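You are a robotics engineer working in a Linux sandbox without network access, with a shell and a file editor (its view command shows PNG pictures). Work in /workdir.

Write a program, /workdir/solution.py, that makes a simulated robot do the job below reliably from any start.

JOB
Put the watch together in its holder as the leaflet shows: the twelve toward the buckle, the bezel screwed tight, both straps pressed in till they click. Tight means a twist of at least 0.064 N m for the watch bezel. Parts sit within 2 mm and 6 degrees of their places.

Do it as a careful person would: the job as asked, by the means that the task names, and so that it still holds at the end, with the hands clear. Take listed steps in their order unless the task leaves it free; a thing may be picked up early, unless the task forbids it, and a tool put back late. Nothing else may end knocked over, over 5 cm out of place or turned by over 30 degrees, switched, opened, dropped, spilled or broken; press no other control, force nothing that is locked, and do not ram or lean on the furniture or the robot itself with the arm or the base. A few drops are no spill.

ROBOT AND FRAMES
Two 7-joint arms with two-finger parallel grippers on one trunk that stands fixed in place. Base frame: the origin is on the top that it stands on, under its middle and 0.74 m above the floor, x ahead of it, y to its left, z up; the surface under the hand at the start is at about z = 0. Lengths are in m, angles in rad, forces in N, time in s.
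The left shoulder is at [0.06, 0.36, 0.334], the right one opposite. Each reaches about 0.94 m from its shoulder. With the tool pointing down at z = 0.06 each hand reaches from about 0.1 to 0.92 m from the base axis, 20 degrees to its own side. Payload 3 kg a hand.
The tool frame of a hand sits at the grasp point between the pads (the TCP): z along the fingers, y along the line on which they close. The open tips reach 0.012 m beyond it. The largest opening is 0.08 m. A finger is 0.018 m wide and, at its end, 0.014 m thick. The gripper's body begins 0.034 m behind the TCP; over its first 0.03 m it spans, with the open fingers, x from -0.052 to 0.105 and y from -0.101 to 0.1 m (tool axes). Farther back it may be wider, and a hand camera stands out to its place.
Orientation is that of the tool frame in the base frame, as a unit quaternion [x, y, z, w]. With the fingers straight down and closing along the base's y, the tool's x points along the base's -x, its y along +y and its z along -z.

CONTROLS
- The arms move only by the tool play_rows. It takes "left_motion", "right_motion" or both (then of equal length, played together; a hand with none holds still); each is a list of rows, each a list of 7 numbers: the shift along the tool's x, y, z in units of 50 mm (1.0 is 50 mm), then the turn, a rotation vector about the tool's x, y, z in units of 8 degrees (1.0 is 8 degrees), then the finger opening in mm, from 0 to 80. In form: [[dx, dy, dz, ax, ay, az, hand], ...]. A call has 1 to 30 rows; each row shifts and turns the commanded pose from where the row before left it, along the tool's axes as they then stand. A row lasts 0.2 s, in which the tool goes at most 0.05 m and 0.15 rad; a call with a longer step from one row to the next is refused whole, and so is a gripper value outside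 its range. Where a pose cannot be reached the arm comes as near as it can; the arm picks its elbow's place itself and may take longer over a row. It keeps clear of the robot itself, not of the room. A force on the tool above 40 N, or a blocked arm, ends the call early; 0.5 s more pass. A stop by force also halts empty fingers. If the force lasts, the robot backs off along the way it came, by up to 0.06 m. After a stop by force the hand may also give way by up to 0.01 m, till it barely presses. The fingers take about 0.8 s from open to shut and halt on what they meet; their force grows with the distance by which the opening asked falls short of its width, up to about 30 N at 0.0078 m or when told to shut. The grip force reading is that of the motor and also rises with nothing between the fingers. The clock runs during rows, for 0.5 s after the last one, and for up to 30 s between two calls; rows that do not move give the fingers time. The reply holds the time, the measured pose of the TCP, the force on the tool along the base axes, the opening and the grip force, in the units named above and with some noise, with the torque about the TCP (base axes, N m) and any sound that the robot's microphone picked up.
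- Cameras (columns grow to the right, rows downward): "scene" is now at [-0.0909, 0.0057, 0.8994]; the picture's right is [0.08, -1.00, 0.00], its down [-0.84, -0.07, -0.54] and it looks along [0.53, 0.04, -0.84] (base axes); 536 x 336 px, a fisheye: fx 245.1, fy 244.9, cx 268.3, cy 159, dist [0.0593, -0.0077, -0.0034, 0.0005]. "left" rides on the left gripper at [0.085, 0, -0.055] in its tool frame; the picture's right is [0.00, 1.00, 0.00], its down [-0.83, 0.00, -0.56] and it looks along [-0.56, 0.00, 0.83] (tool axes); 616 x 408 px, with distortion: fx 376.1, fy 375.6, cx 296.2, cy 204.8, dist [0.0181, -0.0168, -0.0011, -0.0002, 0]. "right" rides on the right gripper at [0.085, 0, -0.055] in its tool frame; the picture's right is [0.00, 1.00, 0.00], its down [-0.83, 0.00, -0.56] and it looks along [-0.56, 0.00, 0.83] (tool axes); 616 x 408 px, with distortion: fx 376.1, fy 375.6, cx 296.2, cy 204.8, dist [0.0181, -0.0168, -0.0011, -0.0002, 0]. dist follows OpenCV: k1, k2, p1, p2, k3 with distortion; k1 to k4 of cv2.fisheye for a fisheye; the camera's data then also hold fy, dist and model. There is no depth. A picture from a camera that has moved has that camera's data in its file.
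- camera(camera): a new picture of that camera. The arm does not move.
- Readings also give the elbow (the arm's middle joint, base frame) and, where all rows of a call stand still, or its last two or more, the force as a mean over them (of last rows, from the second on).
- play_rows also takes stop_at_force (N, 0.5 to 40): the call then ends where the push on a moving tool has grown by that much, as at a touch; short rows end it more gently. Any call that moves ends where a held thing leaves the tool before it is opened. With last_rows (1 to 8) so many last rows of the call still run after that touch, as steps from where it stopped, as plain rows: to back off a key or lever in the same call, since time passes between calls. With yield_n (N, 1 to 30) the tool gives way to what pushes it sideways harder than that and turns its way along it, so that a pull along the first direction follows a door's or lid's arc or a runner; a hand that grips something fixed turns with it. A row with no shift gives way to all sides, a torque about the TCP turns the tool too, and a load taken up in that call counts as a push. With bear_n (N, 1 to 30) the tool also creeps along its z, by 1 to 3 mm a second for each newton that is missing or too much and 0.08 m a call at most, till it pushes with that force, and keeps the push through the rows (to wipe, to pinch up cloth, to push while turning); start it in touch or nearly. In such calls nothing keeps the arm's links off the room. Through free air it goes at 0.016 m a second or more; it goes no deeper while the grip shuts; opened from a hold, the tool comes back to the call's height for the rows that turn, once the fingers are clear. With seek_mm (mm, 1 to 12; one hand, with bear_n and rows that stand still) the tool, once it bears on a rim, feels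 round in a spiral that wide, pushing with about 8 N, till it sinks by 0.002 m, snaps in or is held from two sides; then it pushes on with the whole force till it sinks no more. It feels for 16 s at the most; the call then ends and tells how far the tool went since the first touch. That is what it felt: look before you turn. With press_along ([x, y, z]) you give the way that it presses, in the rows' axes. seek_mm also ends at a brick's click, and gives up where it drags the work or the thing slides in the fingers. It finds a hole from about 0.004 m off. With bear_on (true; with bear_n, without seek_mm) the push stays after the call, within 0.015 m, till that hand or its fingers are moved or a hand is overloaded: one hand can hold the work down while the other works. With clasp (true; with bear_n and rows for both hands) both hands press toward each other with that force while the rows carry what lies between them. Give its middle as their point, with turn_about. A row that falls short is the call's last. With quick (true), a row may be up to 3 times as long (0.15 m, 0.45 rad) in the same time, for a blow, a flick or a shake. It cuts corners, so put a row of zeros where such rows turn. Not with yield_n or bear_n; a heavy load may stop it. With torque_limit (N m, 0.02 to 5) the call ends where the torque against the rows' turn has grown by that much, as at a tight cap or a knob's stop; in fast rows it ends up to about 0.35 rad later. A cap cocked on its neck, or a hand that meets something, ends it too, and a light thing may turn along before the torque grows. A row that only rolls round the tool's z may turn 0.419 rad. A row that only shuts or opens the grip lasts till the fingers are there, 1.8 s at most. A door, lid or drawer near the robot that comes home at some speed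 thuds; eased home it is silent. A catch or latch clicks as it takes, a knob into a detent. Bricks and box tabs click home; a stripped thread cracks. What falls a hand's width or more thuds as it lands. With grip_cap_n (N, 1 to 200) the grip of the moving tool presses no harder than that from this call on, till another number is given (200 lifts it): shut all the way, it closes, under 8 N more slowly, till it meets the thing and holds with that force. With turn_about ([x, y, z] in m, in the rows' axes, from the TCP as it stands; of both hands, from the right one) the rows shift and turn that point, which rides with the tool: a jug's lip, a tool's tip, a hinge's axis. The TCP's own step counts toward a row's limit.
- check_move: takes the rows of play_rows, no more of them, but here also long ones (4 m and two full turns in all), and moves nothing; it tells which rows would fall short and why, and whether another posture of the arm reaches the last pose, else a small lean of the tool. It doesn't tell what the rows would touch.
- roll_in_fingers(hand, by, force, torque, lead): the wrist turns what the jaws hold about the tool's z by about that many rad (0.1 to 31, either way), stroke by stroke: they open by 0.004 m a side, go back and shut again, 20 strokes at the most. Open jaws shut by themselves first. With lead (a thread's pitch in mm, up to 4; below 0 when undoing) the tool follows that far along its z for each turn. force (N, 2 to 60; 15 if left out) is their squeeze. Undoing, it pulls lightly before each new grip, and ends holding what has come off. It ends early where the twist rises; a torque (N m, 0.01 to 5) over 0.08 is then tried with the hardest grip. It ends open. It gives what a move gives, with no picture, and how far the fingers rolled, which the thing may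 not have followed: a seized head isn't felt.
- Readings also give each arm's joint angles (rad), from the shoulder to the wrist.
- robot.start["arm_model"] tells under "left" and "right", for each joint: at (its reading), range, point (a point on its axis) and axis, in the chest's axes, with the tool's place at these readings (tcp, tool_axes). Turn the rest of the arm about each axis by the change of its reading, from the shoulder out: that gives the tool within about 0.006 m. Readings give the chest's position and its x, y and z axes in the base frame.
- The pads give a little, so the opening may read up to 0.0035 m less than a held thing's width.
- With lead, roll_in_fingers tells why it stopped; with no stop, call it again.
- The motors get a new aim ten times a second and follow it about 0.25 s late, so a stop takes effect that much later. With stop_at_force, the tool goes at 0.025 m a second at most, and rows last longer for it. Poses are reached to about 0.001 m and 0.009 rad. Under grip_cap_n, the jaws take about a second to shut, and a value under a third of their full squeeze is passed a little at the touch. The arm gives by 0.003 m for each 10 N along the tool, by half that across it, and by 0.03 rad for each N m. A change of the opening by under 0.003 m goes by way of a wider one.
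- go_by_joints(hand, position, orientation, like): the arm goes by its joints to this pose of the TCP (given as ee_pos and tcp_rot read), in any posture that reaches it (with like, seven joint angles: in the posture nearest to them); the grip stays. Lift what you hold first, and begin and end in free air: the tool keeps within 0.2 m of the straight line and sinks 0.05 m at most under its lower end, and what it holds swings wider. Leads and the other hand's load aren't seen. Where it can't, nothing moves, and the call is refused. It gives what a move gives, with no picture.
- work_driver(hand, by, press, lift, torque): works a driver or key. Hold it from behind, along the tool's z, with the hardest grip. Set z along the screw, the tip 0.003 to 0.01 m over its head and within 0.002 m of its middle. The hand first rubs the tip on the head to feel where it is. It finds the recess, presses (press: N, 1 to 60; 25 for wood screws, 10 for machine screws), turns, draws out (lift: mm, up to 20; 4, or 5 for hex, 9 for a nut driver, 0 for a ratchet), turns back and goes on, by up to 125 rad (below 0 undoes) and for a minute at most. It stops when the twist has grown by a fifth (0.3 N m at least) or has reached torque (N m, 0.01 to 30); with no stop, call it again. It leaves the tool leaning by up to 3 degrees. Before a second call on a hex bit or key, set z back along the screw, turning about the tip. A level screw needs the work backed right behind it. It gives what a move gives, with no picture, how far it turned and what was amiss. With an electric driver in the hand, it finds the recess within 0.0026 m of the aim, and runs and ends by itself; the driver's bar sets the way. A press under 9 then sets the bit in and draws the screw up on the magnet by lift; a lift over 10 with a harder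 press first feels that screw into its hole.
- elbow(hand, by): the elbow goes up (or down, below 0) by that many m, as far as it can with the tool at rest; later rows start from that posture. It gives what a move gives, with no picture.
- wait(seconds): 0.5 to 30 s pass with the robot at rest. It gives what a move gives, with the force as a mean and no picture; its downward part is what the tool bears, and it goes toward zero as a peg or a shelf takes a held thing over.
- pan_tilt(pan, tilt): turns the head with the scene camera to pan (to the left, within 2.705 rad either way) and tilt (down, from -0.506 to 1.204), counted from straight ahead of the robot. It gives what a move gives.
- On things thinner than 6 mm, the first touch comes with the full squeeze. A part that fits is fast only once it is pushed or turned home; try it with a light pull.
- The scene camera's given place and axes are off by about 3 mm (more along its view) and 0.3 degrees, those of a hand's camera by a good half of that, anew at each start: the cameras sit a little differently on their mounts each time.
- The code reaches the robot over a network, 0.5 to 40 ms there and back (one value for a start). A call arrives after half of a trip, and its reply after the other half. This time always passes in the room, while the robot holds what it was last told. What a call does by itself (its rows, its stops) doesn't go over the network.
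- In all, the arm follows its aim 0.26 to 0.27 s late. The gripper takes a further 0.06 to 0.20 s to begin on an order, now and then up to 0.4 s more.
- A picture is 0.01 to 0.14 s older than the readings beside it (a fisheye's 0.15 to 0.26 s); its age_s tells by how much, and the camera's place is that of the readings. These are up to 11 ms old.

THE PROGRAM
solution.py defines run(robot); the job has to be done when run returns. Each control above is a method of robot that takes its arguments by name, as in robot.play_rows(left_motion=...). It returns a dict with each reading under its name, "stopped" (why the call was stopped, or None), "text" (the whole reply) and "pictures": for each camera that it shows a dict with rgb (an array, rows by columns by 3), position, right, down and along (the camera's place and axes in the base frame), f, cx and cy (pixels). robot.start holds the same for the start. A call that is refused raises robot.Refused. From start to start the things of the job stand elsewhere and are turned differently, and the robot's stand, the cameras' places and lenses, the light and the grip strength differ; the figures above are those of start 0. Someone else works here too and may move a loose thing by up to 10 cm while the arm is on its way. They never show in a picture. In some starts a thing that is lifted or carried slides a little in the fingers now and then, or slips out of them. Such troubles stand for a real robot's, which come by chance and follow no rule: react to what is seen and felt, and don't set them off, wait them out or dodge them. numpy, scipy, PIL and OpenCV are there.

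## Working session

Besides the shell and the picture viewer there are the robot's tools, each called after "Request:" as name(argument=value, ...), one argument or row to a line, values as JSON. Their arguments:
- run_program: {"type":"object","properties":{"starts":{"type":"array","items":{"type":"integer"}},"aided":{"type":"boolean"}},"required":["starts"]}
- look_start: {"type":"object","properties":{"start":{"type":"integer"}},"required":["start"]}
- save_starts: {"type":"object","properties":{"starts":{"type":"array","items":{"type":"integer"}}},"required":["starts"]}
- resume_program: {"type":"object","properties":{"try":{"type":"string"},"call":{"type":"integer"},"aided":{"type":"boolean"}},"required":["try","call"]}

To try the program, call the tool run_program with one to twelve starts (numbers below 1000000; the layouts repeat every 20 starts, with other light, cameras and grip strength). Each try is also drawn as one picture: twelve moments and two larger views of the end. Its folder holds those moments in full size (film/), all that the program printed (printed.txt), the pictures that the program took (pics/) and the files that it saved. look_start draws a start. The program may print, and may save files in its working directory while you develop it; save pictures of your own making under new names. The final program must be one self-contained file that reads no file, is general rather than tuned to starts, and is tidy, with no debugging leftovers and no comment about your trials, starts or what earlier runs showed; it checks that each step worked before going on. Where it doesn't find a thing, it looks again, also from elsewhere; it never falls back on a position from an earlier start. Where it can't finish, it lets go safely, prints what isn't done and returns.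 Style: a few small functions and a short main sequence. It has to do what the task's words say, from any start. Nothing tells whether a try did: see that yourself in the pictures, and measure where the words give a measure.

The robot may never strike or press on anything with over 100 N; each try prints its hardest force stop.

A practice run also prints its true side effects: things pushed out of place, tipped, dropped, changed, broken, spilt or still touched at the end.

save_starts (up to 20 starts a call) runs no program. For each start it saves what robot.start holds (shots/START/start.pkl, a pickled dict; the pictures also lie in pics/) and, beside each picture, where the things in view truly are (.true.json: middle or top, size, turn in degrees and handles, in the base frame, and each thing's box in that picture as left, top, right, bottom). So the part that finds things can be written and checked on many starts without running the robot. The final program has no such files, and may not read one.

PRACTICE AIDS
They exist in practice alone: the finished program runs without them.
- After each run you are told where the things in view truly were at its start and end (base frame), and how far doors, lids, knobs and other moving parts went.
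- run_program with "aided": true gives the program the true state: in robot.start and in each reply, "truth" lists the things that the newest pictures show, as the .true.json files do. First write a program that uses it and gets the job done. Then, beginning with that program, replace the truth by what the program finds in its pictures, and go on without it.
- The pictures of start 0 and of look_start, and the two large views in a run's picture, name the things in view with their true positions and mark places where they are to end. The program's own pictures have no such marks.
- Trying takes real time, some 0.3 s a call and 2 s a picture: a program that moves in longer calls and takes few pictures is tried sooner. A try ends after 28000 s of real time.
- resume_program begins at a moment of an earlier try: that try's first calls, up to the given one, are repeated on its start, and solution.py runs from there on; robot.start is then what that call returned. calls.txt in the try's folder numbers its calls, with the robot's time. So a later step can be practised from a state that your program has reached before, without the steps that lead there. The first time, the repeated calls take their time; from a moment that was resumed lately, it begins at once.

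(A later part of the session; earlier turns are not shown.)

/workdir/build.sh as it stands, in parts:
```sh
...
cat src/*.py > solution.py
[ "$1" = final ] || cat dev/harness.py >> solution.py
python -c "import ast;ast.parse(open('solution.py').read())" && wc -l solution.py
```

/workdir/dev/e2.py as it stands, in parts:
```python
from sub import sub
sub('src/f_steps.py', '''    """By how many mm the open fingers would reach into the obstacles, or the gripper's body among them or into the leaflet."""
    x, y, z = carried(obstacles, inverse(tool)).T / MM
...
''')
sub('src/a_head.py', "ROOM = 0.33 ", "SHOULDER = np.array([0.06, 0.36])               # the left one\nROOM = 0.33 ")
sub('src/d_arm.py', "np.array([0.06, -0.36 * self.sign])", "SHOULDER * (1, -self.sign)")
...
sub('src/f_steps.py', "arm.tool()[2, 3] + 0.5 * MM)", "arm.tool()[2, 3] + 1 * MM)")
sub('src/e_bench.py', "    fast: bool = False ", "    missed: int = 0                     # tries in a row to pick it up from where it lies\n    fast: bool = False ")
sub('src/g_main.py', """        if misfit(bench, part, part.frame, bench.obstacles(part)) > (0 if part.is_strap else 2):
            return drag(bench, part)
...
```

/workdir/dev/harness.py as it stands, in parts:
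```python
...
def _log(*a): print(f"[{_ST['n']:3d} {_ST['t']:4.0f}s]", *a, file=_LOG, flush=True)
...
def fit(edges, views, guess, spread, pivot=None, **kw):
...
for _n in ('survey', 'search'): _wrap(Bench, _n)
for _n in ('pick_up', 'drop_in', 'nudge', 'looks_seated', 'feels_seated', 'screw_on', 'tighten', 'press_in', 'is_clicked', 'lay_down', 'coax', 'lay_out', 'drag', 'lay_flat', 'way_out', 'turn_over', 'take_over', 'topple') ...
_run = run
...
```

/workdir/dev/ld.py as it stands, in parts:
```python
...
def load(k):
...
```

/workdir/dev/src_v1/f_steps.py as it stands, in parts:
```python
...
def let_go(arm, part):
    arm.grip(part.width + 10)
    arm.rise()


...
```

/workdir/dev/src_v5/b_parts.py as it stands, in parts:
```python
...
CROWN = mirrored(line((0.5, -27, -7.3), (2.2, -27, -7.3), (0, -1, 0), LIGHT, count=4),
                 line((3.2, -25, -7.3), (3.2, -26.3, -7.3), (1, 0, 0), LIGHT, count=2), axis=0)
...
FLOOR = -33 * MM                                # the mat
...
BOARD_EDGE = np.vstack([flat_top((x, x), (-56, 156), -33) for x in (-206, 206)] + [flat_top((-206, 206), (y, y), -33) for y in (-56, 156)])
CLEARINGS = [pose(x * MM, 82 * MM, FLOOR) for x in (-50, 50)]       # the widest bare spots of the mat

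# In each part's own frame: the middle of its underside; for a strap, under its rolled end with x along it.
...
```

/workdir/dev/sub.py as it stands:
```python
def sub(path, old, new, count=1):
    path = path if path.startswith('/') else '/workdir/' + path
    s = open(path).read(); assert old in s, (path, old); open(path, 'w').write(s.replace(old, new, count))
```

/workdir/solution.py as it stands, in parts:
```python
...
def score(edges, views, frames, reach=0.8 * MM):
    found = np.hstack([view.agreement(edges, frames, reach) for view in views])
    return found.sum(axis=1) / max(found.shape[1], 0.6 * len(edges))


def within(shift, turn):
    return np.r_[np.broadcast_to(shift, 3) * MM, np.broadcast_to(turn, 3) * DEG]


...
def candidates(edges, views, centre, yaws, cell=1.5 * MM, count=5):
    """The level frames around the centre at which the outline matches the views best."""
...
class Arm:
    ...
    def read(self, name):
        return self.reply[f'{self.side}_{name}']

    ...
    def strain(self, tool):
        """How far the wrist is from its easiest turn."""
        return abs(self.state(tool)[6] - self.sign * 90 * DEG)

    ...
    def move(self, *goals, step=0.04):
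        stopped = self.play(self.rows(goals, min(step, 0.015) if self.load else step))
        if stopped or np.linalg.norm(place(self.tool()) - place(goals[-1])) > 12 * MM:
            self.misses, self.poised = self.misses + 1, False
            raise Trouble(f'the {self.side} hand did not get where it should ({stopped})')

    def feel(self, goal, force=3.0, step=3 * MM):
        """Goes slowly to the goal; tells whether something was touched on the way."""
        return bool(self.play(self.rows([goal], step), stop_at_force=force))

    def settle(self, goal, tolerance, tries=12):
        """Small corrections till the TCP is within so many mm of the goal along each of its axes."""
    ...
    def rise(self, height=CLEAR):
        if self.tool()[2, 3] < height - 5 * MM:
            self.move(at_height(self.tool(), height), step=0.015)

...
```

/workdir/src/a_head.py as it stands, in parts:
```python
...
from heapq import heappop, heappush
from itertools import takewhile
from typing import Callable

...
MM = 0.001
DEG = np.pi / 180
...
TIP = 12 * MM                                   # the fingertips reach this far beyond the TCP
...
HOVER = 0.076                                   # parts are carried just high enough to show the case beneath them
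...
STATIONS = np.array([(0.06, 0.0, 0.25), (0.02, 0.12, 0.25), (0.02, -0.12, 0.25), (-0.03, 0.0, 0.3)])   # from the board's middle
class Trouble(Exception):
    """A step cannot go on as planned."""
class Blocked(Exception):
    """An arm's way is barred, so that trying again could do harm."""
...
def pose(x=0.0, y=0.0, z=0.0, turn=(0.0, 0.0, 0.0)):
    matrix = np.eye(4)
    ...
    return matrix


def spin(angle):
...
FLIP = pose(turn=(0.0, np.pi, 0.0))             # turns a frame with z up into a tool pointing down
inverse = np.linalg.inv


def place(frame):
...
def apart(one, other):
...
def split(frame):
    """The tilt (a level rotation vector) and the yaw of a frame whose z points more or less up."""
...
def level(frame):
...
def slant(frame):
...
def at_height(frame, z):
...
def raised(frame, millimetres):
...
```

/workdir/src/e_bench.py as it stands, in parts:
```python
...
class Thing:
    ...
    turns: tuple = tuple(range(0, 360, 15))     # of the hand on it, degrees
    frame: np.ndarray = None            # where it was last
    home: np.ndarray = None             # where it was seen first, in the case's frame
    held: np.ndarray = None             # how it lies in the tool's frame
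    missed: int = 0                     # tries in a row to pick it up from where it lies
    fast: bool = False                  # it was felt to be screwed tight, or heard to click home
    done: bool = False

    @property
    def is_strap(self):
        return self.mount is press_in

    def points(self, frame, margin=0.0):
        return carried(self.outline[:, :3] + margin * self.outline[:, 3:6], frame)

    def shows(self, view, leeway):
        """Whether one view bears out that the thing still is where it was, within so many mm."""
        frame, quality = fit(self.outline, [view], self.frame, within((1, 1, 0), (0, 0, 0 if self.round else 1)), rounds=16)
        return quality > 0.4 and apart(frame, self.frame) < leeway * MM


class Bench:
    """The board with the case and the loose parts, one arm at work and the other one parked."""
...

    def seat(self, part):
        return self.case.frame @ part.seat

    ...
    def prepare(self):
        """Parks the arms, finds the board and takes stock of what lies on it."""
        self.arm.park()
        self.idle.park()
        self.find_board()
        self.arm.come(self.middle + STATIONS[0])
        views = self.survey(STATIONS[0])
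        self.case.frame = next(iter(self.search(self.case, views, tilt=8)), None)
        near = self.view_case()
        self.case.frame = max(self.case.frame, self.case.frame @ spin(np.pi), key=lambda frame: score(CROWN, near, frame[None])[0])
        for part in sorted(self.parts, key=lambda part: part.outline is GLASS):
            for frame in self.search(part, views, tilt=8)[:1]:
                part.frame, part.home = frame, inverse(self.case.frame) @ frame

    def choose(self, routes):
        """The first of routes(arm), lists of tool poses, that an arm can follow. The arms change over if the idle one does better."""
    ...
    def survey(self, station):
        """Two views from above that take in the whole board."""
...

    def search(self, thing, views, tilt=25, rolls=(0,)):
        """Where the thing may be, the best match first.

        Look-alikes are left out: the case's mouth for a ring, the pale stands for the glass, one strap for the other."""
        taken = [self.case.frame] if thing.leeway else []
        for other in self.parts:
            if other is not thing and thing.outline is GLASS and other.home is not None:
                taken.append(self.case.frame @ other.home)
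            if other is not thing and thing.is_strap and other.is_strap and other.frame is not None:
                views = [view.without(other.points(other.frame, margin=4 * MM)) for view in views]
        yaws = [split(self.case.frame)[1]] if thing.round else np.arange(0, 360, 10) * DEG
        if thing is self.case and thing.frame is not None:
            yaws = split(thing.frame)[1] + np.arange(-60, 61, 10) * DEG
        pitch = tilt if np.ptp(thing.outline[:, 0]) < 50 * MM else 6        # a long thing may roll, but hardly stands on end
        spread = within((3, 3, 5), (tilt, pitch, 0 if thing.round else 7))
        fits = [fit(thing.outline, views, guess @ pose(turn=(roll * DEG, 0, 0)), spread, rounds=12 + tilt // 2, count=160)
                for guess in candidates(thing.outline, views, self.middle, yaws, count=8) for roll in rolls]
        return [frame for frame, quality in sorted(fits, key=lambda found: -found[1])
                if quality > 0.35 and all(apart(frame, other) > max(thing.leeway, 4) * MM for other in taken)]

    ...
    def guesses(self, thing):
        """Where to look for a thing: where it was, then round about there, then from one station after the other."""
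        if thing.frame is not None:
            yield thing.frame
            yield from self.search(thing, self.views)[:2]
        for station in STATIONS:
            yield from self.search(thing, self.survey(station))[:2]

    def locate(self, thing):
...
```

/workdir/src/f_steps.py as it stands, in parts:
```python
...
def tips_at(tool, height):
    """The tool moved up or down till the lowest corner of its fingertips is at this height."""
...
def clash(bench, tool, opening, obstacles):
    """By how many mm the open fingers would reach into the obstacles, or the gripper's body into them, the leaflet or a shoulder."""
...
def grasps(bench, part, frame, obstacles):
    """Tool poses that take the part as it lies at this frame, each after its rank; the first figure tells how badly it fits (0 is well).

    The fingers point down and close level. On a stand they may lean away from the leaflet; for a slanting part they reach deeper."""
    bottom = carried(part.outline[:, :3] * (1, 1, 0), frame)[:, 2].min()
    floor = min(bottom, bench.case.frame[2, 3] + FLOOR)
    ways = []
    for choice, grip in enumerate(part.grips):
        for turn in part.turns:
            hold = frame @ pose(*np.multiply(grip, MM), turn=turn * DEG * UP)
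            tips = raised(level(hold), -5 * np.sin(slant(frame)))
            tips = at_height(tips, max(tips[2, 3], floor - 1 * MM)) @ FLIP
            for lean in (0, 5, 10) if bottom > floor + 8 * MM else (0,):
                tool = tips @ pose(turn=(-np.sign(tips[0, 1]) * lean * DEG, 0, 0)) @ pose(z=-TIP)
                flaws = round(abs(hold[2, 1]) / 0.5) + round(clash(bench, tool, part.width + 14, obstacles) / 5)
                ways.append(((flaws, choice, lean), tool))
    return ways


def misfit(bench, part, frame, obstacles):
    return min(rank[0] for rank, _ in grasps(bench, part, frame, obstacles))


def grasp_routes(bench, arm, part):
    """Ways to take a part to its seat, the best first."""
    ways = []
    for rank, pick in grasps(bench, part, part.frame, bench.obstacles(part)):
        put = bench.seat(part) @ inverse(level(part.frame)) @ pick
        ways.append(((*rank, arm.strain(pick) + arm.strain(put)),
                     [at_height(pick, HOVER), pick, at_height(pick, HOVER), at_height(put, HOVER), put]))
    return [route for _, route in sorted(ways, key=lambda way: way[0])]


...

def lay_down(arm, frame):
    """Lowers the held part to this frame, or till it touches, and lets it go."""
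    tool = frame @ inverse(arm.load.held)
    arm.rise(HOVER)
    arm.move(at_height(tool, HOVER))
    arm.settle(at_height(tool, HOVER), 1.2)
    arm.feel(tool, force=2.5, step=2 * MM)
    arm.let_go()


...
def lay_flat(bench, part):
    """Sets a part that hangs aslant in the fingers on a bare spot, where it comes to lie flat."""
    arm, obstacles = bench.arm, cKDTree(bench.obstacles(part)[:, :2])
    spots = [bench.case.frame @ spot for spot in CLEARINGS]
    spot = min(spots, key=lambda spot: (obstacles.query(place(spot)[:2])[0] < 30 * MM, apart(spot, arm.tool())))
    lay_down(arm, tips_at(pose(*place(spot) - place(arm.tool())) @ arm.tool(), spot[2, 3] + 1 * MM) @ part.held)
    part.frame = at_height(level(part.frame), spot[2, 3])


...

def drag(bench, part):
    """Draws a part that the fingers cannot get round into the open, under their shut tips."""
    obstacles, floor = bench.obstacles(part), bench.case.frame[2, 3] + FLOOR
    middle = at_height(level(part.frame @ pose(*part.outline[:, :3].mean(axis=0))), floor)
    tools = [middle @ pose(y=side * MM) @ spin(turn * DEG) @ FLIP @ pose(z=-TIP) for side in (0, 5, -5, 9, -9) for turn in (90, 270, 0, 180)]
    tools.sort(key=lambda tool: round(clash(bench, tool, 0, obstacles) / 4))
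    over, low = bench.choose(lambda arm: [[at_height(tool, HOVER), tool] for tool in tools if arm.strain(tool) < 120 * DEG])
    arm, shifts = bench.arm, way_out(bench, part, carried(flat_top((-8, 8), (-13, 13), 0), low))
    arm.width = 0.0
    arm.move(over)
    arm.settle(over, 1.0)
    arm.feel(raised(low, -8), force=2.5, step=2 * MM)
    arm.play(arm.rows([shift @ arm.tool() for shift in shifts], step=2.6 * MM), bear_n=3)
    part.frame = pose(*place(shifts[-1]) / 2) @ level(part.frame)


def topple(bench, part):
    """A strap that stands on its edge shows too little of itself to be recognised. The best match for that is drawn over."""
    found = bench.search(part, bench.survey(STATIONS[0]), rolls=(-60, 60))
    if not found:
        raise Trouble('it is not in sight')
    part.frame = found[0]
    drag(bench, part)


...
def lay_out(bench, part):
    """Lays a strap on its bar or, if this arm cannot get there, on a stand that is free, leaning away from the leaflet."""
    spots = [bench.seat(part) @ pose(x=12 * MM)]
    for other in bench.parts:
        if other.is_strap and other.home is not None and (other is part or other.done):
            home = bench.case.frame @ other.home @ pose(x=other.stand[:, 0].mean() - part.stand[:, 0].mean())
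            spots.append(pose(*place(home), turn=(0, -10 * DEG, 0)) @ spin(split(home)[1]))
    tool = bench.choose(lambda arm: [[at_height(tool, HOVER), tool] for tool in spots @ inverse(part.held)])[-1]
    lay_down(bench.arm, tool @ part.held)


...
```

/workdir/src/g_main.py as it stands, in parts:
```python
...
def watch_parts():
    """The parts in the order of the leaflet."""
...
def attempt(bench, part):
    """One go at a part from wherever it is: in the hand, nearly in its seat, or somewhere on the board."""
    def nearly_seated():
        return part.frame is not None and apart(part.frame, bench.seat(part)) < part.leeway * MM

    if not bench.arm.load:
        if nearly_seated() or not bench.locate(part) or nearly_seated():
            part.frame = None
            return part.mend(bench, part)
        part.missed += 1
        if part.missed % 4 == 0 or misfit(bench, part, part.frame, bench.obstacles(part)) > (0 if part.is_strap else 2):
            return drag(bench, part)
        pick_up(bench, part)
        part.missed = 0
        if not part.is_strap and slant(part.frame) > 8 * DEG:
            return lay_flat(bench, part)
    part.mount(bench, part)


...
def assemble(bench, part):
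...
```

```bash
cd /workdir/dev; cat > e3.py <<'E'
from sub import sub
sub('src/e_bench.py', """key=lambda frame: score(CROWN, near, frame[None])[0])
""", """key=lambda frame: score(CROWN, near, frame[None])[0])
        self.middle = place(at_height(self.case.frame @ MIDDLE, 0.0))
""")
sub('src/b_parts.py', """CLEARINGS = [pose(x * MM, 82 * MM, FLOOR) for x in (-50, 50)]       # the widest bare spots of the mat
""", """MIDDLE = pose(y=50 * MM)                        # of the board
CLEARINGS = [pose(x * MM, 72 * MM, FLOOR) for x in (-158, -50, 50, 158)]        # the widest bare spots of the mat
""")
sub('src/f_steps.py', "for lean in (0, 5, 10) if", "for lean in (0, 5, 10, 15) if")
sub('src/e_bench.py', '''    def search(self, thing, views, tilt=25, rolls=(0,)):
        """Where the thing may be, the best match first.
''', '''    def search(self, thing, views, tilt=25, on_edge=False):
        """Where the thing may lie, or stand on its edge, the best match first.
''')
sub('src/e_bench.py', '''        spread = within((3, 3, 5), (tilt, pitch, 0 if thing.round else 7))
        fits = [fit(thing.outline, views, guess @ pose(turn=(roll * DEG, 0, 0)), spread, rounds=12 + tilt // 2, count=160)
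                for guess in candidates(thing.outline, views, self.middle, yaws, count=8) for roll in rolls]
''', '''        spread, tips = within((3, 3, 5), (tilt, pitch, 0 if thing.round else 7)), [pose()]
        if on_edge and thing.is_strap:
            tips = [pose(turn=(roll * DEG, 0, 0)) for roll in (-60, 60)]
        elif on_edge:
            spread, tips = within(8, (20, 20, 0)), [spin(yaw * DEG) @ pose(turn=(90 * DEG, 0, 0)) for yaw in range(0, 180, 45)]
        fits = [fit(thing.outline, views, guess @ tip, spread, rounds=12 + tilt // 2, count=160)
                for guess in candidates(thing.outline, views, self.middle, yaws, count=8) for tip in tips]
''')
sub('src/e_bench.py', '''        if thing.frame is not None:
            yield thing.frame
            yield from self.search(thing, self.views)[:2]
        for station in STATIONS:
            yield from self.search(thing, self.survey(station))[:2]
''', '''        def matches(views):
            yield from self.search(thing, views)[:2]
            yield from self.search(thing, views, on_edge=True)[:1]

        if thing.frame is not None:
            yield thing.frame
            yield from matches(self.views)
        for station in STATIONS:
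            yield from matches(self.survey(station))
''')
sub('src/f_steps.py', '''    arm, obstacles = bench.arm, cKDTree(bench.obstacles(part)[:, :2])
    spots = [bench.case.frame @ spot for spot in CLEARINGS]
    spot = min(spots, key=lambda spot: (obstacles.query(place(spot)[:2])[0] < 30 * MM, apart(spot, arm.tool())))
    lay_down(arm, tips_at(pose(*place(spot) - place(arm.tool())) @ arm.tool(), spot[2, 3] + 1 * MM) @ part.held)
    part.frame = at_height(level(part.frame), spot[2, 3])
''', '''    here, obstacles = bench.arm.tool(), bench.obstacles(part)
    tools = [tips_at(pose(*place(spot)) @ spin(turn * DEG) @ pose(*-place(here)) @ here, bench.floor + 1 * MM)
             for spot in bench.case.frame @ CLEARINGS for turn in (0, 45, -45, 90, -90)]
    tools.sort(key=lambda tool: (round(clash(bench, tool, part.width + 18, obstacles) / 5), round(apart(tool, here), 2)))
    lay_down(bench, tools)
    part.frame = at_height(level(part.frame), bench.floor)
''')
sub('src/f_steps.py', '''def lay_down(arm, frame):
    """Lowers the held part to this frame, or till it touches, and lets it go."""
    tool = frame @ inverse(arm.load.held)
    arm.rise(HOVER)
    arm.move(at_height(tool, HOVER))
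    arm.settle(at_height(tool, HOVER), 1.2)
    arm.feel(tool, force=2.5, step=2 * MM)
''', '''def lay_down(bench, tools):
    """Lowers the held part to the first of these tool poses that is in reach, or till it touches, and lets it go."""
    arm = bench.arm
    arm.rise(HOVER)
    over, low = bench.choose(lambda arm: [[at_height(tool, HOVER), tool] for tool in tools])
    arm.move(over)
    arm.settle(over, 1.2)
    arm.feel(low, force=2.5, step=2 * MM)
''')
sub('src/f_steps.py', '''    tool = bench.choose(lambda arm: [[at_height(tool, HOVER), tool] for tool in spots @ inverse(part.held)])[-1]
    lay_down(bench.arm, tool @ part.held)
''', '''    lay_down(bench, spots @ inverse(part.held))
''')
sub('src/e_bench.py', '''    def seat(self, part):
''', '''    @property
    def floor(self):
        return self.case.frame[2, 3] + FLOOR

    def seat(self, part):
''')
sub('src/f_steps.py', "floor = min(bottom, bench.case.frame[2, 3] + FLOOR)", "floor = min(bottom, bench.floor)")
sub('src/f_steps.py', '''    obstacles, floor = bench.obstacles(part), bench.case.frame[2, 3] + FLOOR
    middle = at_height(level(part.frame @ pose(*part.outline[:, :3].mean(axis=0))), floor)
''', '''    obstacles = bench.obstacles(part)
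    middle = at_height(level(part.frame @ pose(*part.outline[:, :3].mean(axis=0))), bench.floor)
''')
sub('src/f_steps.py', '''def topple(bench, part):
    """A strap that stands on its edge shows too little of itself to be recognised. The best match for that is drawn over."""
    found = bench.search(part, bench.survey(STATIONS[0]), rolls=(-60, 60))
    if not found:
        raise Trouble('it is not in sight')
    part.frame = found[0]
    drag(bench, part)
''', '''def shove(bench, part):
    """Pushes a strap that leans on something along its length, so that it comes off."""
    obstacles, flat = bench.obstacles(part), at_height(level(part.frame), bench.floor + 3 * MM)
    tree, ways = cKDTree(obstacles[obstacles[:, 2] > flat[2, 3], :2]), []
    for end, way in ((0.0, 1), (part.outline[:, 0].max(), -1)):
        crowd = np.sum(tree.query(part.points(flat @ pose(x=way * 60 * MM))[:, :2])[0] < 3 * MM)
        for side, turn in product((0, 4, -4, 8, -8), (90, 270)):
            sweep = [flat @ pose(end + way * x * MM, side * MM) @ spin(turn * DEG) @ FLIP @ pose(z=-TIP) for x in (-22, 0, 22, 46)]
            ways.append(((round(max(clash(bench, tool, 0, obstacles) for tool in sweep) / 4), crowd), sweep))
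    over, low, end = bench.choose(lambda arm: [[at_height(sweep[0], HOVER), sweep[0], sweep[-1]] for _, sweep in sorted(ways, key=rank)])
    if set_down(bench.arm, over, low):
        raise Trouble('something is in the way of the fingers')
    bench.arm.feel(end)
    part.frame = pose(*place(end) - place(low)) @ flat


def loosen(bench, part):
    """Gets a part out of a tight spot. For a strap that does not lie flat, the two ways take turns."""
    (shove if part.is_strap and slant(part.frame) > 20 * DEG and part.missed % 2 else drag)(bench, part)


def topple(bench, part):
    """A strap that stands on its edge shows too little of itself to be recognised, so the best match will do."""
    found = bench.search(part, bench.survey(STATIONS[0]), on_edge=True)
    if not found:
        raise Trouble('it is not in sight')
    part.frame = found[0]
    loosen(bench, part)
''')
sub('src/f_steps.py', '''    arm.width = 0.0
    arm.move(over)
    arm.settle(over, 1.0)
    arm.feel(raised(low, -8), force=2.5, step=2 * MM)
''', '''    set_down(arm, over, raised(low, -8))
''')
sub('src/f_steps.py', '''def drag(bench, part):''', '''def set_down(arm, over, low):
    """Brings the shut fingers straight down; tells whether they touched something."""
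    arm.width = 0.0
    arm.move(over)
    arm.settle(over, 1.0)
    return arm.feel(low, force=2.5, step=2 * MM)


def drag(bench, part):''')
sub('src/f_steps.py', "sorted(ways, key=lambda way: way[0])", "sorted(ways, key=rank)")
sub('src/f_steps.py', "min(rank[0] for rank, _ in grasps", "min(flaws for (flaws, *_), _ in grasps")
sub('src/f_steps.py', """    for rank, pick in grasps(""", """    for marks, pick in grasps(""")
sub('src/f_steps.py', "(*rank, arm.strain(pick)", "(*marks, arm.strain(pick)")
sub('src/a_head.py', "from itertools import takewhile\n", "from itertools import product, takewhile\nfrom operator import itemgetter\n")
sub('src/a_head.py', "inverse = np.linalg.inv\n", "inverse = np.linalg.inv\nrank = itemgetter(0)\n")
sub('src/g_main.py', """    if not bench.arm.load:
        if nearly_seated()""", """    if not bench.arm.load:
        part.missed += 1
        if nearly_seated()""")
sub('src/g_main.py', """        part.missed += 1
        if part.missed % 4""", """        if part.missed % 4""")
sub('src/g_main.py', "return drag(bench, part)", "return loosen(bench, part)")
sub('dev/harness.py', "'take_over', 'topple')", "'take_over', 'topple', 'shove')")
E
python e3.py; cd ..; grep -n "missed" src/*.py; cat > dev/exp_lean.py <<'E'

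# ======== experiment: straps only; each is first laid off the side of its own stand
_lay_out0, _N, _T0 = lay_out, {}, _time.time()
def lay_out(bench, part):
    arm = bench.arm
    if 'rnd' not in _ST: _ST['rnd'] = np.random.default_rng(int(arm.robot.start['pictures']['scene']['rgb'].sum()))
    if part.name not in _N:
        _N[part.name] = 1
        off = _ST['rnd'].uniform(7.5, 11) * _ST['rnd'].choice([-1, 1], p=[0.65, 0.35])
        _log('DROP', part.name, off); print('DROP', part.name, off)
        arm.move(pose(x=off * MM, y=_ST['rnd'].uniform(-5, 5) * MM, z=-_ST['rnd'].uniform(3, 8) * MM) @ arm.tool())
        return arm.let_go()
    return _lay_out0(bench, part)
_play = Arm.play
def _play2(self, rows, rest=1, **options):
    if _time.time() - _T0 > 1500: raise Blocked('experiment timed out')
    return _play(self, rows, rest, **options)
Arm.play = _play2
def _run(robot):
    parts = watch_parts(); bench = Bench(robot, parts); bench.prepare()
    try:
        for part in 2 * parts[5:]:
            if not part.done: assemble(bench, part)
    except (Trouble, Blocked, robot.Refused) as e: print('Stopped', e)
    print([(p.name, p.fast, p.done) for p in parts[5:]])
E
cat > dev/t66.py <<'E'
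import re,sys,glob
for r in sorted(glob.glob(f'/workdir/runs/{sys.argv[1]}*')):
    print('==',r); last={}
    for l in open(r+'/log.txt').read().split('\n'):
        m=re.search(r'truth (.*?) (\[.*)',l)
        if m: last[m.group(1).split()[-1] if 'strap' not in m.group(1) else m.group(1).split()[0]]=m.group(2)
        m=re.search(r'> (topple|drag|shove|turn_over|coax|pick_up|nudge|lay_flat|tighten) (.*)',l)
        if m: print(l[:45].ljust(45), last.get(m.group(2).split()[0] if 'strap' in l else m.group(2).split()[-1],''))
        elif re.search(r'DROP|HEARD .*pop|40 N \(the reading H|left the tool HEARD',l): print(l[:110])
E
./build.sh; cat dev/exp_lean.py >> solution.py
```

```text
src/e_bench.py:24:    missed: int = 0                     # tries in a row to pick it up from where it lies
src/f_steps.py:201:    (shove if part.is_strap and slant(part.frame) > 20 * DEG and part.missed % 2 else drag)(bench, part)
src/g_main.py:26:        part.missed += 1
src/g_main.py:30:        if part.missed % 4 == 0 or misfit(bench, part, part.frame, bench.obstacles(part)) > (0 if part.is_strap else 2):
src/g_main.py:33:        part.missed = 0
1203 solution.py
```

Request:
run_program(
  starts=[202,208,203,204,214,213],
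  aided=true,
)

```text
start 202: the program ran to its end; ended at 411 s after 284 calls; force stops 0; side effects: none; picture: runs/061_start202/film.png
truly, at the start (base frame, m): watch movement middle [0.303, 0.1, 0.026], turned -115.0 degrees; watch bezel middle [0.243, -0.168, 0.027], turned -90.0 degrees; buckle strap middle [0.367, -0.113, 0.024], turned -90.0 degrees; long watch strap middle [0.367, 0.111, 0.023], turned -90.0 degrees; watch leaflet middle [0.539, 0.043, 0.133], turned -91.0 degrees; cloth basket middle [0.423, -0.5, 0.04], turned -90.0 degrees; pink polishing cloth middle [0.341, -0.484, 0.04]; purple display cloth middle [0.487, -0.548, 0.034]
truly, at the end (base frame, m): movement spacer ring middle [0.243, 0.165, 0.025], turned -90.0 degrees; watch movement middle [0.303, 0.1, 0.026], turned -115.0 degrees; dial rim middle [0.303, -0.1, 0.024], turned -90.0 degrees; watch glass middle [0.313, 0.0, 0.024], turned -90.0 degrees; watch bezel middle [0.243, -0.168, 0.027], turned -90.0 degrees; buckle strap middle [0.238, -0.069, 0.034], turned -90.0 degrees; long watch strap middle [0.238, 0.079, 0.033], turned -90.0 degrees; open watch case middle [0.236, 0.001, 0.035], turned -90.0 degrees; watch board middle [0.288, 0.0, 0.018], turned -90.0 degrees; watch leaflet middle [0.539, 0.043, 0.133], turned -91.0 degrees
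DROP buckle strap -8.03021441138025
DROP long strap -8.85221390074253
[('buckle strap', True, True), ('long strap', True, True)]
calls 284 robot s 411 real s 674

start 208: the program ran to its end; ended at 439 s after 349 calls; force stops 2, the hardest at 41 N; side effects: none; picture: runs/061_start208/film.png
truly, at the start (base frame, m): movement spacer ring middle [0.243, 0.265, 0.025], turned -90.0 degrees; watch movement middle [0.303, 0.2, 0.026], turned -115.0 degrees; watch bezel middle [0.243, -0.068, 0.027], turned -90.0 degrees; buckle strap middle [0.367, -0.013, 0.024], turned -90.0 degrees; long watch strap middle [0.367, 0.211, 0.023], turned -90.0 degrees; watch leaflet middle [0.552, 0.184, 0.133], turned -89.0 degrees
truly, at the end (base frame, m): movement spacer ring middle [0.243, 0.265, 0.025], turned -90.0 degrees; watch movement middle [0.303, 0.2, 0.026], turned -115.0 degrees; watch glass middle [0.313, 0.1, 0.024], turned -90.0 degrees; watch bezel middle [0.243, -0.068, 0.027], turned -90.0 degrees; buckle strap middle [0.238, 0.031, 0.034], turned -90.0 degrees; long watch strap middle [0.334, 0.259, 0.011], turned -89.0 degrees; watch board middle [0.288, 0.1, 0.018], turned -90.0 degrees; open watch case middle [0.236, 0.101, 0.035], turned -90.0 degrees; watch leaflet middle [0.552, 0.184, 0.133], turned -89.0 degrees
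DROP buckle strap -9.968318579493452
DROP long strap -10.667837845280134
long strap: something is in the way of the fingers
long strap: something is in the way of the fingers
long strap: the right hand did not get where it should (stopped in row 2 (right hand): the force on the tool passed its limit at 41 N (the readings are from after the stop); the commanded pose is now the measured one)
long strap: the right hand did not get where it should (stopped in row 2 (right hand): the force on the tool passed its limit at 40 N (the readings are from after the stop); the commanded pose is now the measured one)
long strap: something is in the way of the fingers
long strap: the left hand did not get where it should (None)
long strap: the left hand did not get where it should (None)
long strap: the left hand did not get where it should (None)
long strap: the left hand did not get where it should (None)
long strap: the left hand did not get where it should (None)
long strap: the left hand did not get where it should (None)
long strap: the left hand did not get where it should (None)
long strap: the left hand did not get where it should (None)
long strap: the left hand did not get where it should (None)
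long strap: the left hand did not get where it should (None)
long strap: the left hand did not get where it should (None)
long strap: the left hand did not get where it should (None)
long strap: the left hand did not get where it should (None)
long strap: the left hand did not get where it should (None)
long strap: the left hand did not get where it should (None)
long strap: the left hand did not get where it should (None)
long strap: the left hand did not get where it should (None)
long strap: the left hand did not get where it should (None)
long strap: the left hand did not get where it should (None)
long strap: the left hand did not get where it should (None)
long strap: the left hand did not get where it should (None)
long strap: the left hand did not get where it should (None)
long strap: the left hand did not get where it should (None)
Stopped the long strap could not be fitted
[('buckle strap', True, True), ('long strap', False, False)]
calls 349 robot s 438 real s 693

start 203: the program ran to its end; ended at 665 s after 379 calls; force stops 0; side effects: none; picture: runs/061_start203/film.png
truly, at the start (base frame, m): watch movement middle [0.253, 0.2, 0.026], turned -115.0 degrees; watch bezel middle [0.193, -0.068, 0.027], turned -90.0 degrees; buckle strap middle [0.317, -0.013, 0.024], turned -90.0 degrees; long watch strap middle [0.317, 0.211, 0.023], turned -90.0 degrees; watch leaflet middle [0.473, 0.01, 0.133], turned -87.0 degrees; watch board middle [0.238, 0.1, 0.018], turned -90.0 degrees; open watch case middle [0.186, 0.1, 0.035], turned -90.0 degrees
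truly, at the end (base frame, m): movement spacer ring middle [0.193, 0.264, 0.025], turned -90.0 degrees; watch movement middle [0.253, 0.198, 0.026], turned -115.0 degrees; watch glass middle [0.262, 0.098, 0.024], turned -91.0 degrees; buckle strap middle [0.188, 0.029, 0.034], turned -90.0 degrees; long watch strap middle [0.187, 0.177, 0.033], turned -90.0 degrees; open watch case middle [0.186, 0.099, 0.035], turned -89.0 degrees; watch board middle [0.238, 0.098, 0.018], turned -90.0 degrees; watch leaflet middle [0.473, 0.01, 0.133], turned -87.0 degrees
DROP buckle strap 7.771640535789101
DROP long strap -9.23985304503676
[('buckle strap', True, True), ('long strap', True, True)]
calls 379 robot s 665 real s 1040

start 204: the program ran to its end; ended at 483 s after 370 calls; force stops 1, the hardest at 40 N; side effects: none; picture: runs/061_start204/film.png
truly, at the start (base frame, m): watch movement middle [0.203, 0.15, 0.026], turned -115.0 degrees; watch bezel middle [0.143, -0.118, 0.027], turned -90.0 degrees; buckle strap middle [0.267, -0.063, 0.024], turned -90.0 degrees; long watch strap middle [0.267, 0.161, 0.023], turned -90.0 degrees; watch leaflet middle [0.436, 0.111, 0.133], turned -83.0 degrees
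truly, at the end (base frame, m): movement spacer ring middle [0.143, 0.214, 0.025], turned -90.0 degrees; watch movement middle [0.203, 0.149, 0.026], turned -115.0 degrees; dial rim middle [0.203, -0.051, 0.024], turned -90.0 degrees; watch glass middle [0.213, 0.049, 0.024], turned -90.0 degrees; watch bezel middle [0.143, -0.119, 0.027], turned -90.0 degrees; buckle strap middle [0.138, -0.021, 0.034], turned -90.0 degrees; long watch strap middle [0.138, 0.127, 0.033], turned -90.0 degrees; open watch case middle [0.136, 0.049, 0.035], turned -90.0 degrees; watch board middle [0.188, 0.049, 0.018], turned -90.0 degrees; watch leaflet middle [0.436, 0.111, 0.133], turned -83.0 degrees
DROP buckle strap -8.310615248804421
DROP long strap -9.958601640035981
[('buckle strap', True, True), ('long strap', True, True)]
calls 370 robot s 483 real s 772

start 214: the program ran to its end; ended at 394 s after 304 calls; force stops 0; side effects: none; picture: runs/061_start214/film.png
truly, at the start (base frame, m): watch movement middle [0.303, 0.3, 0.026], turned -115.0 degrees; watch bezel middle [0.243, 0.032, 0.027], turned -90.0 degrees; buckle strap middle [0.367, 0.087, 0.024], turned -90.0 degrees; long watch strap middle [0.367, 0.311, 0.023], turned -90.0 degrees; watch leaflet middle [0.53, 0.145, 0.133], turned -86.0 degrees; watch board middle [0.288, 0.2, 0.018], turned -90.0 degrees; open watch case middle [0.236, 0.2, 0.035], turned -90.0 degrees
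truly, at the end (base frame, m): movement spacer ring middle [0.244, 0.365, 0.025], turned -90.0 degrees; watch movement middle [0.304, 0.3, 0.026], turned -115.0 degrees; watch glass middle [0.314, 0.2, 0.024], turned -90.0 degrees; buckle strap middle [0.239, 0.129, 0.034], turned -90.0 degrees; long watch strap middle [0.24, 0.277, 0.033], turned -91.0 degrees; open watch case middle [0.237, 0.199, 0.035], turned -90.0 degrees; watch board middle [0.289, 0.2, 0.018], turned -90.0 degrees; watch leaflet middle [0.53, 0.145, 0.133], turned -86.0 degrees
DROP buckle strap 8.176593790213518
DROP long strap -10.786866603278419
long strap: the right hand did not get where it should (None)
[('buckle strap', True, True), ('long strap', True, True)]
calls 304 robot s 394 real s 610

start 213: the program ran to its end; ended at 291 s after 196 calls; force stops 1, the hardest at 40 N; side effects: none; picture: runs/061_start213/film.png
truly, at the start (base frame, m): watch movement middle [0.303, 0.1, 0.026], turned -115.0 degrees; watch bezel middle [0.243, -0.168, 0.027], turned -90.0 degrees; buckle strap middle [0.367, -0.113, 0.024], turned -90.0 degrees; long watch strap middle [0.367, 0.111, 0.023], turned -90.0 degrees; watch leaflet middle [0.523, 0.013, 0.133], turned -88.0 degrees; purple display cloth middle [0.487, -0.548, 0.034]; cloth basket middle [0.423, -0.5, 0.04], turned -90.0 degrees; watch board middle [0.288, 0.0, 0.018], turned -90.0 degrees; open watch case middle [0.236, 0.0, 0.035], turned -90.0 degrees
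truly, at the end (base frame, m): movement spacer ring middle [0.243, 0.165, 0.025], turned -90.0 degrees; watch movement middle [0.303, 0.1, 0.026], turned -115.0 degrees; dial rim middle [0.303, -0.1, 0.024], turned -90.0 degrees; watch glass middle [0.313, 0.0, 0.024], turned -90.0 degrees; watch bezel middle [0.243, -0.168, 0.027], turned -90.0 degrees; buckle strap middle [0.237, -0.069, 0.034], turned -91.0 degrees; long watch strap middle [0.238, 0.079, 0.033], turned -90.0 degrees; open watch case middle [0.236, 0.0, 0.035], turned -90.0 degrees; watch board middle [0.288, 0.0, 0.018], turned -90.0 degrees; watch leaflet middle [0.523, 0.013, 0.133], turned -88.0 degrees
DROP buckle strap 9.584410968128246
buckle strap: the right hand did not get where it should (stopped in row 2 (right hand): the force on the tool passed its limit at 40 N (the readings are from after the stop); the commanded pose is now the measured one)
DROP long strap -10.579242675511203
[('buckle strap', True, True), ('long strap', True, True)]
calls 196 robot s 291 real s 499
```

```bash
cd /workdir; python dev/t66.py 061 | cut -c1-130
```

```text
== /workdir/runs/061_start202
[ 20   62s] > pick_up buckle strap            
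[ 28   73s] DROP buckle strap -8.03021441138025
[ 42   84s] > shove buckle strap              [ 355. -108.   19.  -90.   45.]
[ 62  120s] > drag buckle strap               [ 350. -168.   12.  -90.    0.]
[ 78  145s] > pick_up buckle strap            [ 339. -163.   12.  -89.    0.]
[102  174s] > pick_up buckle strap            [239. -82.  34. -90.   1.]
[151  224s] > pick_up long strap              
[161  237s] DROP long strap -8.85221390074253
[175  249s] > drag long strap                 [340. 113.  11. -92. 179.]
[191  276s] > pick_up long strap              [339.  90.  11. -91. 180.]
[218  311s] > pick_up long strap              [238.  89.  32. -91. 179.]
[225  320s] > turn_over long strap            [239.  88.  43. -91. 179.]
[257  379s] > pick_up long strap              [240.  91.  33. -90.   1.]
== /workdir/runs/061_start203
[ 21   63s] > pick_up buckle strap            
[ 30   75s] DROP buckle strap 7.771640535789101
[ 76  187s] > topple buckle strap             [328. -12.  19. -91.  50.]
[ 81  210s] > shove buckle strap              [328. -12.  19. -91.  50.]
[129  316s] > drag buckle strap               [328. -20.  19. -90.  46.]
[151  357s] > drag buckle strap               [ 336.  -28.   12. -114.    0.]
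[170  392s] > drag buckle strap               [ 321.  -74.   12. -115.    0.]
[187  419s] > pick_up buckle strap            [ 313.  -74.   12. -116.    0.]
[213  450s] > pick_up buckle strap            [188.  17.  34. -91.   1.]
[238  477s] > pick_up long strap              
[249  491s] DROP long strap -9.23985304503676
[263  502s] > shove long strap                [306. 206.  18. -89.  52.]
[280  526s] > drag long strap                 [305. 200.  18. -89.  48.]
[298  553s] > shove long strap                [305. 200.  18. -89.  48.]
[315  581s] > drag long strap                 [300. 137.  11. -92.   0.]
[333  612s] > pick_up long strap              [292. 153.  11. -92.   0.]
[360  643s] > pick_up long strap              [187. 187.  33. -90.   0.]
[370  657s] > coax long strap                 [188. 178.  36. -90.   1.]
== /workdir/runs/061_start204
[ 21   62s] > pick_up buckle strap            
[ 42   74s] DROP buckle strap -8.310615248804421
[ 56   86s] > shove buckle strap              [257. -61.  20. -90.  55.]
[ 81  132s] > drag buckle strap               [255. -70.  19. -90.  44.]
[101  156s] > shove buckle strap              [255. -70.  19. -90.  44.]
[120  184s] > drag buckle strap               [ 250. -131.   12.  -88.    0.]
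[140  211s] > pick_up buckle strap            [ 238. -127.   12.  -88.    0.]
[168  242s] > pick_up buckle strap            [138. -32.  34. -90.   0.]
[215  292s] > pick_up long strap              
[223  303s] DROP long strap -9.958601640035981
[237  315s] > shove long strap                [254. 159.  18. -89.  44.]
[263  351s] > drag long strap                 [253. 174.  17. -89.  41.]
[279  377s] > shove long strap                [255. 176.  17. -89.  45.]
[300  405s] > drag long strap                 [249. 239.  11. -90.   0.]
[326  431s] > pick_up long strap              [240. 234.  11. -93.   0.]
[350  460s] > pick_up long strap              [138. 138.  33. -90.   0.]
== /workdir/runs/061_start208
[ 21   59s] > pick_up buckle strap            
[ 30   71s] DROP buckle strap -9.968318579493452
[ 44   82s] > shove buckle strap              [355. -15.  19. -90.  46.]
[ 61  111s] > drag buckle strap               [350. -74.  12. -90.   0.]
[ 79  138s] > pick_up buckle strap            [339. -69.  12. -90.   0.]
[104  167s] > pick_up buckle strap            [239.  20.  33. -90.   0.]
[144  209s] > pick_up long strap              
[152  221s] DROP long strap -10.667837845280134
[166  232s] > shove long strap                [354. 208.  17. -89.  43.]
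[182  255s] > drag long strap                 [336. 233.  11. -89.   0.]
[199  282s] > pick_up long strap              [337. 249.  11. -89.   0.]
[215  298s] > drag long strap                 [337. 249.  11. -89.   0.]
[232  324s] > pick_up long strap              [341. 258.  11. -89.   0.]
[262  356s] > pick_up long strap              [341. 258.  11. -89.   0.]
[269  365s]     play_rows stopped in row 2 (right hand): the force on the tool passed its limit at 40 N (the r
[292  385s] > pick_up long strap              [341. 258.  11. -89.   0.]
[320  405s] > drag long strap                 [341. 258.  11. -89.   0.]
== /workdir/runs/061_start213
[ 20   61s] > pick_up buckle strap            
[ 27   71s] DROP buckle strap 9.584410968128246
[ 28   72s]     play_rows stopped in row 2 (right hand): the force on the tool passed its limit at 40 N (the r
[ 51  106s] > pick_up buckle strap            [237. -83.  33. -90.   0.]
[ 78  135s] > pick_up long strap              
[ 85  146s] DROP long strap -10.579242675511203
[ 99  157s] > shove long strap                [354. 108.  17. -89.  43.]
[123  200s] > drag long strap                 [351. 135.  11. -91.   0.]
[140  228s] > pick_up long strap              [341. 146.  11. -92.   0.]
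[166  259s] > pick_up long strap              [238.  90.  33. -90.   0.]
== /workdir/runs/061_start214
[ 21   59s] > pick_up buckle strap            
[ 28   69s] DROP buckle strap 8.176593790213518
[ 42   80s] > pick_up buckle strap            [370.  83.  24. -90.   0.]
[ 68  111s] > pick_up buckle strap            [240. 118.  33. -90.   0.]
[ 95  139s] > pick_up long strap              
[103  150s] DROP long strap -10.786866603278419
[117  162s] > drag long strap                 [353. 314.  17. -89.  40.]
[136  188s] > drag long strap                 [353. 314.  17. -89.  40.]
[155  216s] > drag long strap                 [356. 307.  18. -89.  48.]
[174  242s] > drag long strap                 [358. 305.  19. -89.  57.]
[191  267s] > shove long strap                [358. 305.  19. -89.  57.]
[208  293s] > drag long strap                 [351. 278.  12. -92.   1.]
[225  319s] > pick_up long strap              [342. 274.  11. -92.   0.]
[274  361s] > pick_up long strap              [237. 291.  34. -89.   0.]
```

```bash
cd /workdir; for r in 208 204 213; do echo == $r; grep -v "CHECK\|TEXT" runs/061_start$r/log.txt | grep -B7 -A2 "4[01] N (the reading" | cut -c1-240; done
```

```text
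== 208
[227  320s]   fit CASE [237.8 100.3  41.3   0.    0.  -90.3] q=0.79 moved [-0.2 -0.2  0.4] [ 0.   0.   0.1] q0=0.79
[227  320s]   fit LONG_STRAP [238.5 125.   21.8   6.3  -1.3  88.3] q=0.21 moved [ 0.6 -0.2 -9.5] [ 6.3 -1.2 -1.3] q0=-0.24
[227  320s] < is_clicked False
[232  324s]   fit LONG_STRAP [342.  204.3   8.9   0.1  -1.2  91.5] q=0.94 moved [-0.8 -1.9 -0. ] [ 0.1 -1.2  0.1] q0=0.69
[232  324s] > pick_up long strap
[235  326s]   fit LONG_STRAP [342.2 204.3   8.9   0.1  -1.2  91.5] q=0.95 moved [ 0.3 -0.   0. ] [ 0.  0. -0.] q0=0.94
[236  330s]     feel right 1 calls, err [ 1.2  0.1 -5.1] at [339.8 286.1  24.4  -0.1  -0.1  91.5] 
[248  342s]     play_rows stopped in row 2 (right hand): the force on the tool passed its limit at 41 N (the reading HEARD None [ 339.8  286.9   21.2] [-0.7, -2.2, 2.0] [-0.03, 0.07, 0.05] 0.0339 [ 1.   0.9  0.2  1.5 -0.2  0.7 -0.3]
[249  343s] > is_clicked long strap
[250  344s] > come
--
[257  352s]   fit CASE [238.1 100.4  41.1   0.    0.  -90.3] q=0.77 moved [ 0.2  0.1 -0.1] [ 0.  0. -0.] q0=0.77
[257  352s]   fit LONG_STRAP [238.9 124.7  22.5   6.   -2.3  88.5] q=0.25 moved [ 0.7 -0.7 -8.6] [ 6.  -2.2 -1.2] q0=-0.34
[257  352s] < is_clicked False
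[262  356s]   fit LONG_STRAP [342.1 204.4   8.6   0.1  -0.8  91.5] q=0.89 moved [ 0.1  0.1 -0.3] [-0.1  0.4 -0. ] q0=0.90
[262  356s] > pick_up long strap
[265  358s]   fit LONG_STRAP [342.3 204.4   8.6   0.1  -0.8  91.4] q=0.95 moved [ 0.2  0.   0. ] [ 0.   0.  -0.1] q0=0.94
[266  363s]     feel right 1 calls, err [-1.   2.5 -2.4] at [337.5 288.3  21.5   0.1  -0.1  91.8] 
[269  365s]     play_rows stopped in row 2 (right hand): the force on the tool passed its limit at 40 N (the reading HEARD None [ 340.   288.3   21.3] [1.4, -0.9, 2.2] [0.04, 0.04, 0.0] 0.0341 [ 1.1  0.9  0.1  1.5 -0.1  0.7 -0.4]
[270  367s] > is_clicked long strap
[273  373s] > come
== 204
== 213
[ 25   68s]     settle right 1 calls, err [-0.1  0.3 -0.6] at [364.3 -91.7  28.9  -0.2 -10.   90.2] 
[ 26   70s]         truth buckle strap [ 365. -114.   24.  -89.    2.]
[ 26   70s]     grip 0 0.0202 9.8 [-0.1, -0.4, 0.0] [0.02, -0.01, -0.04] right [ 1.   0.4 -0.4  2.7 -0.7 -0.  -0.2]
[ 27   71s]         truth buckle strap [ 365. -113.   34.  -89.    2.]
[ 27   71s]     feel right 1 calls, err [-0.7  0.4 -0.2] at [363.8 -91.3  38.8   0.2  -9.9  90.2] 
[ 27   71s] > press_in buckle strap
[ 27   71s] DROP buckle strap 9.584410968128246
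[ 28   72s]     play_rows stopped in row 2 (right hand): the force on the tool passed its limit at 40 N (the reading HEARD None [370.1 -90.5  34.9] [-0.9, -0.5, 0.0] [0.01, 0.0, 0.04] 0.0202 [ 1.   0.4 -0.3  2.7 -0.7 -0.  -0.2]
[ 28   72s]         truth buckle strap [ 371. -112.   30.  -89.    2.]
[ 29   74s]         truth buckle strap [ 371. -112.   70.  -89.    2.]
```

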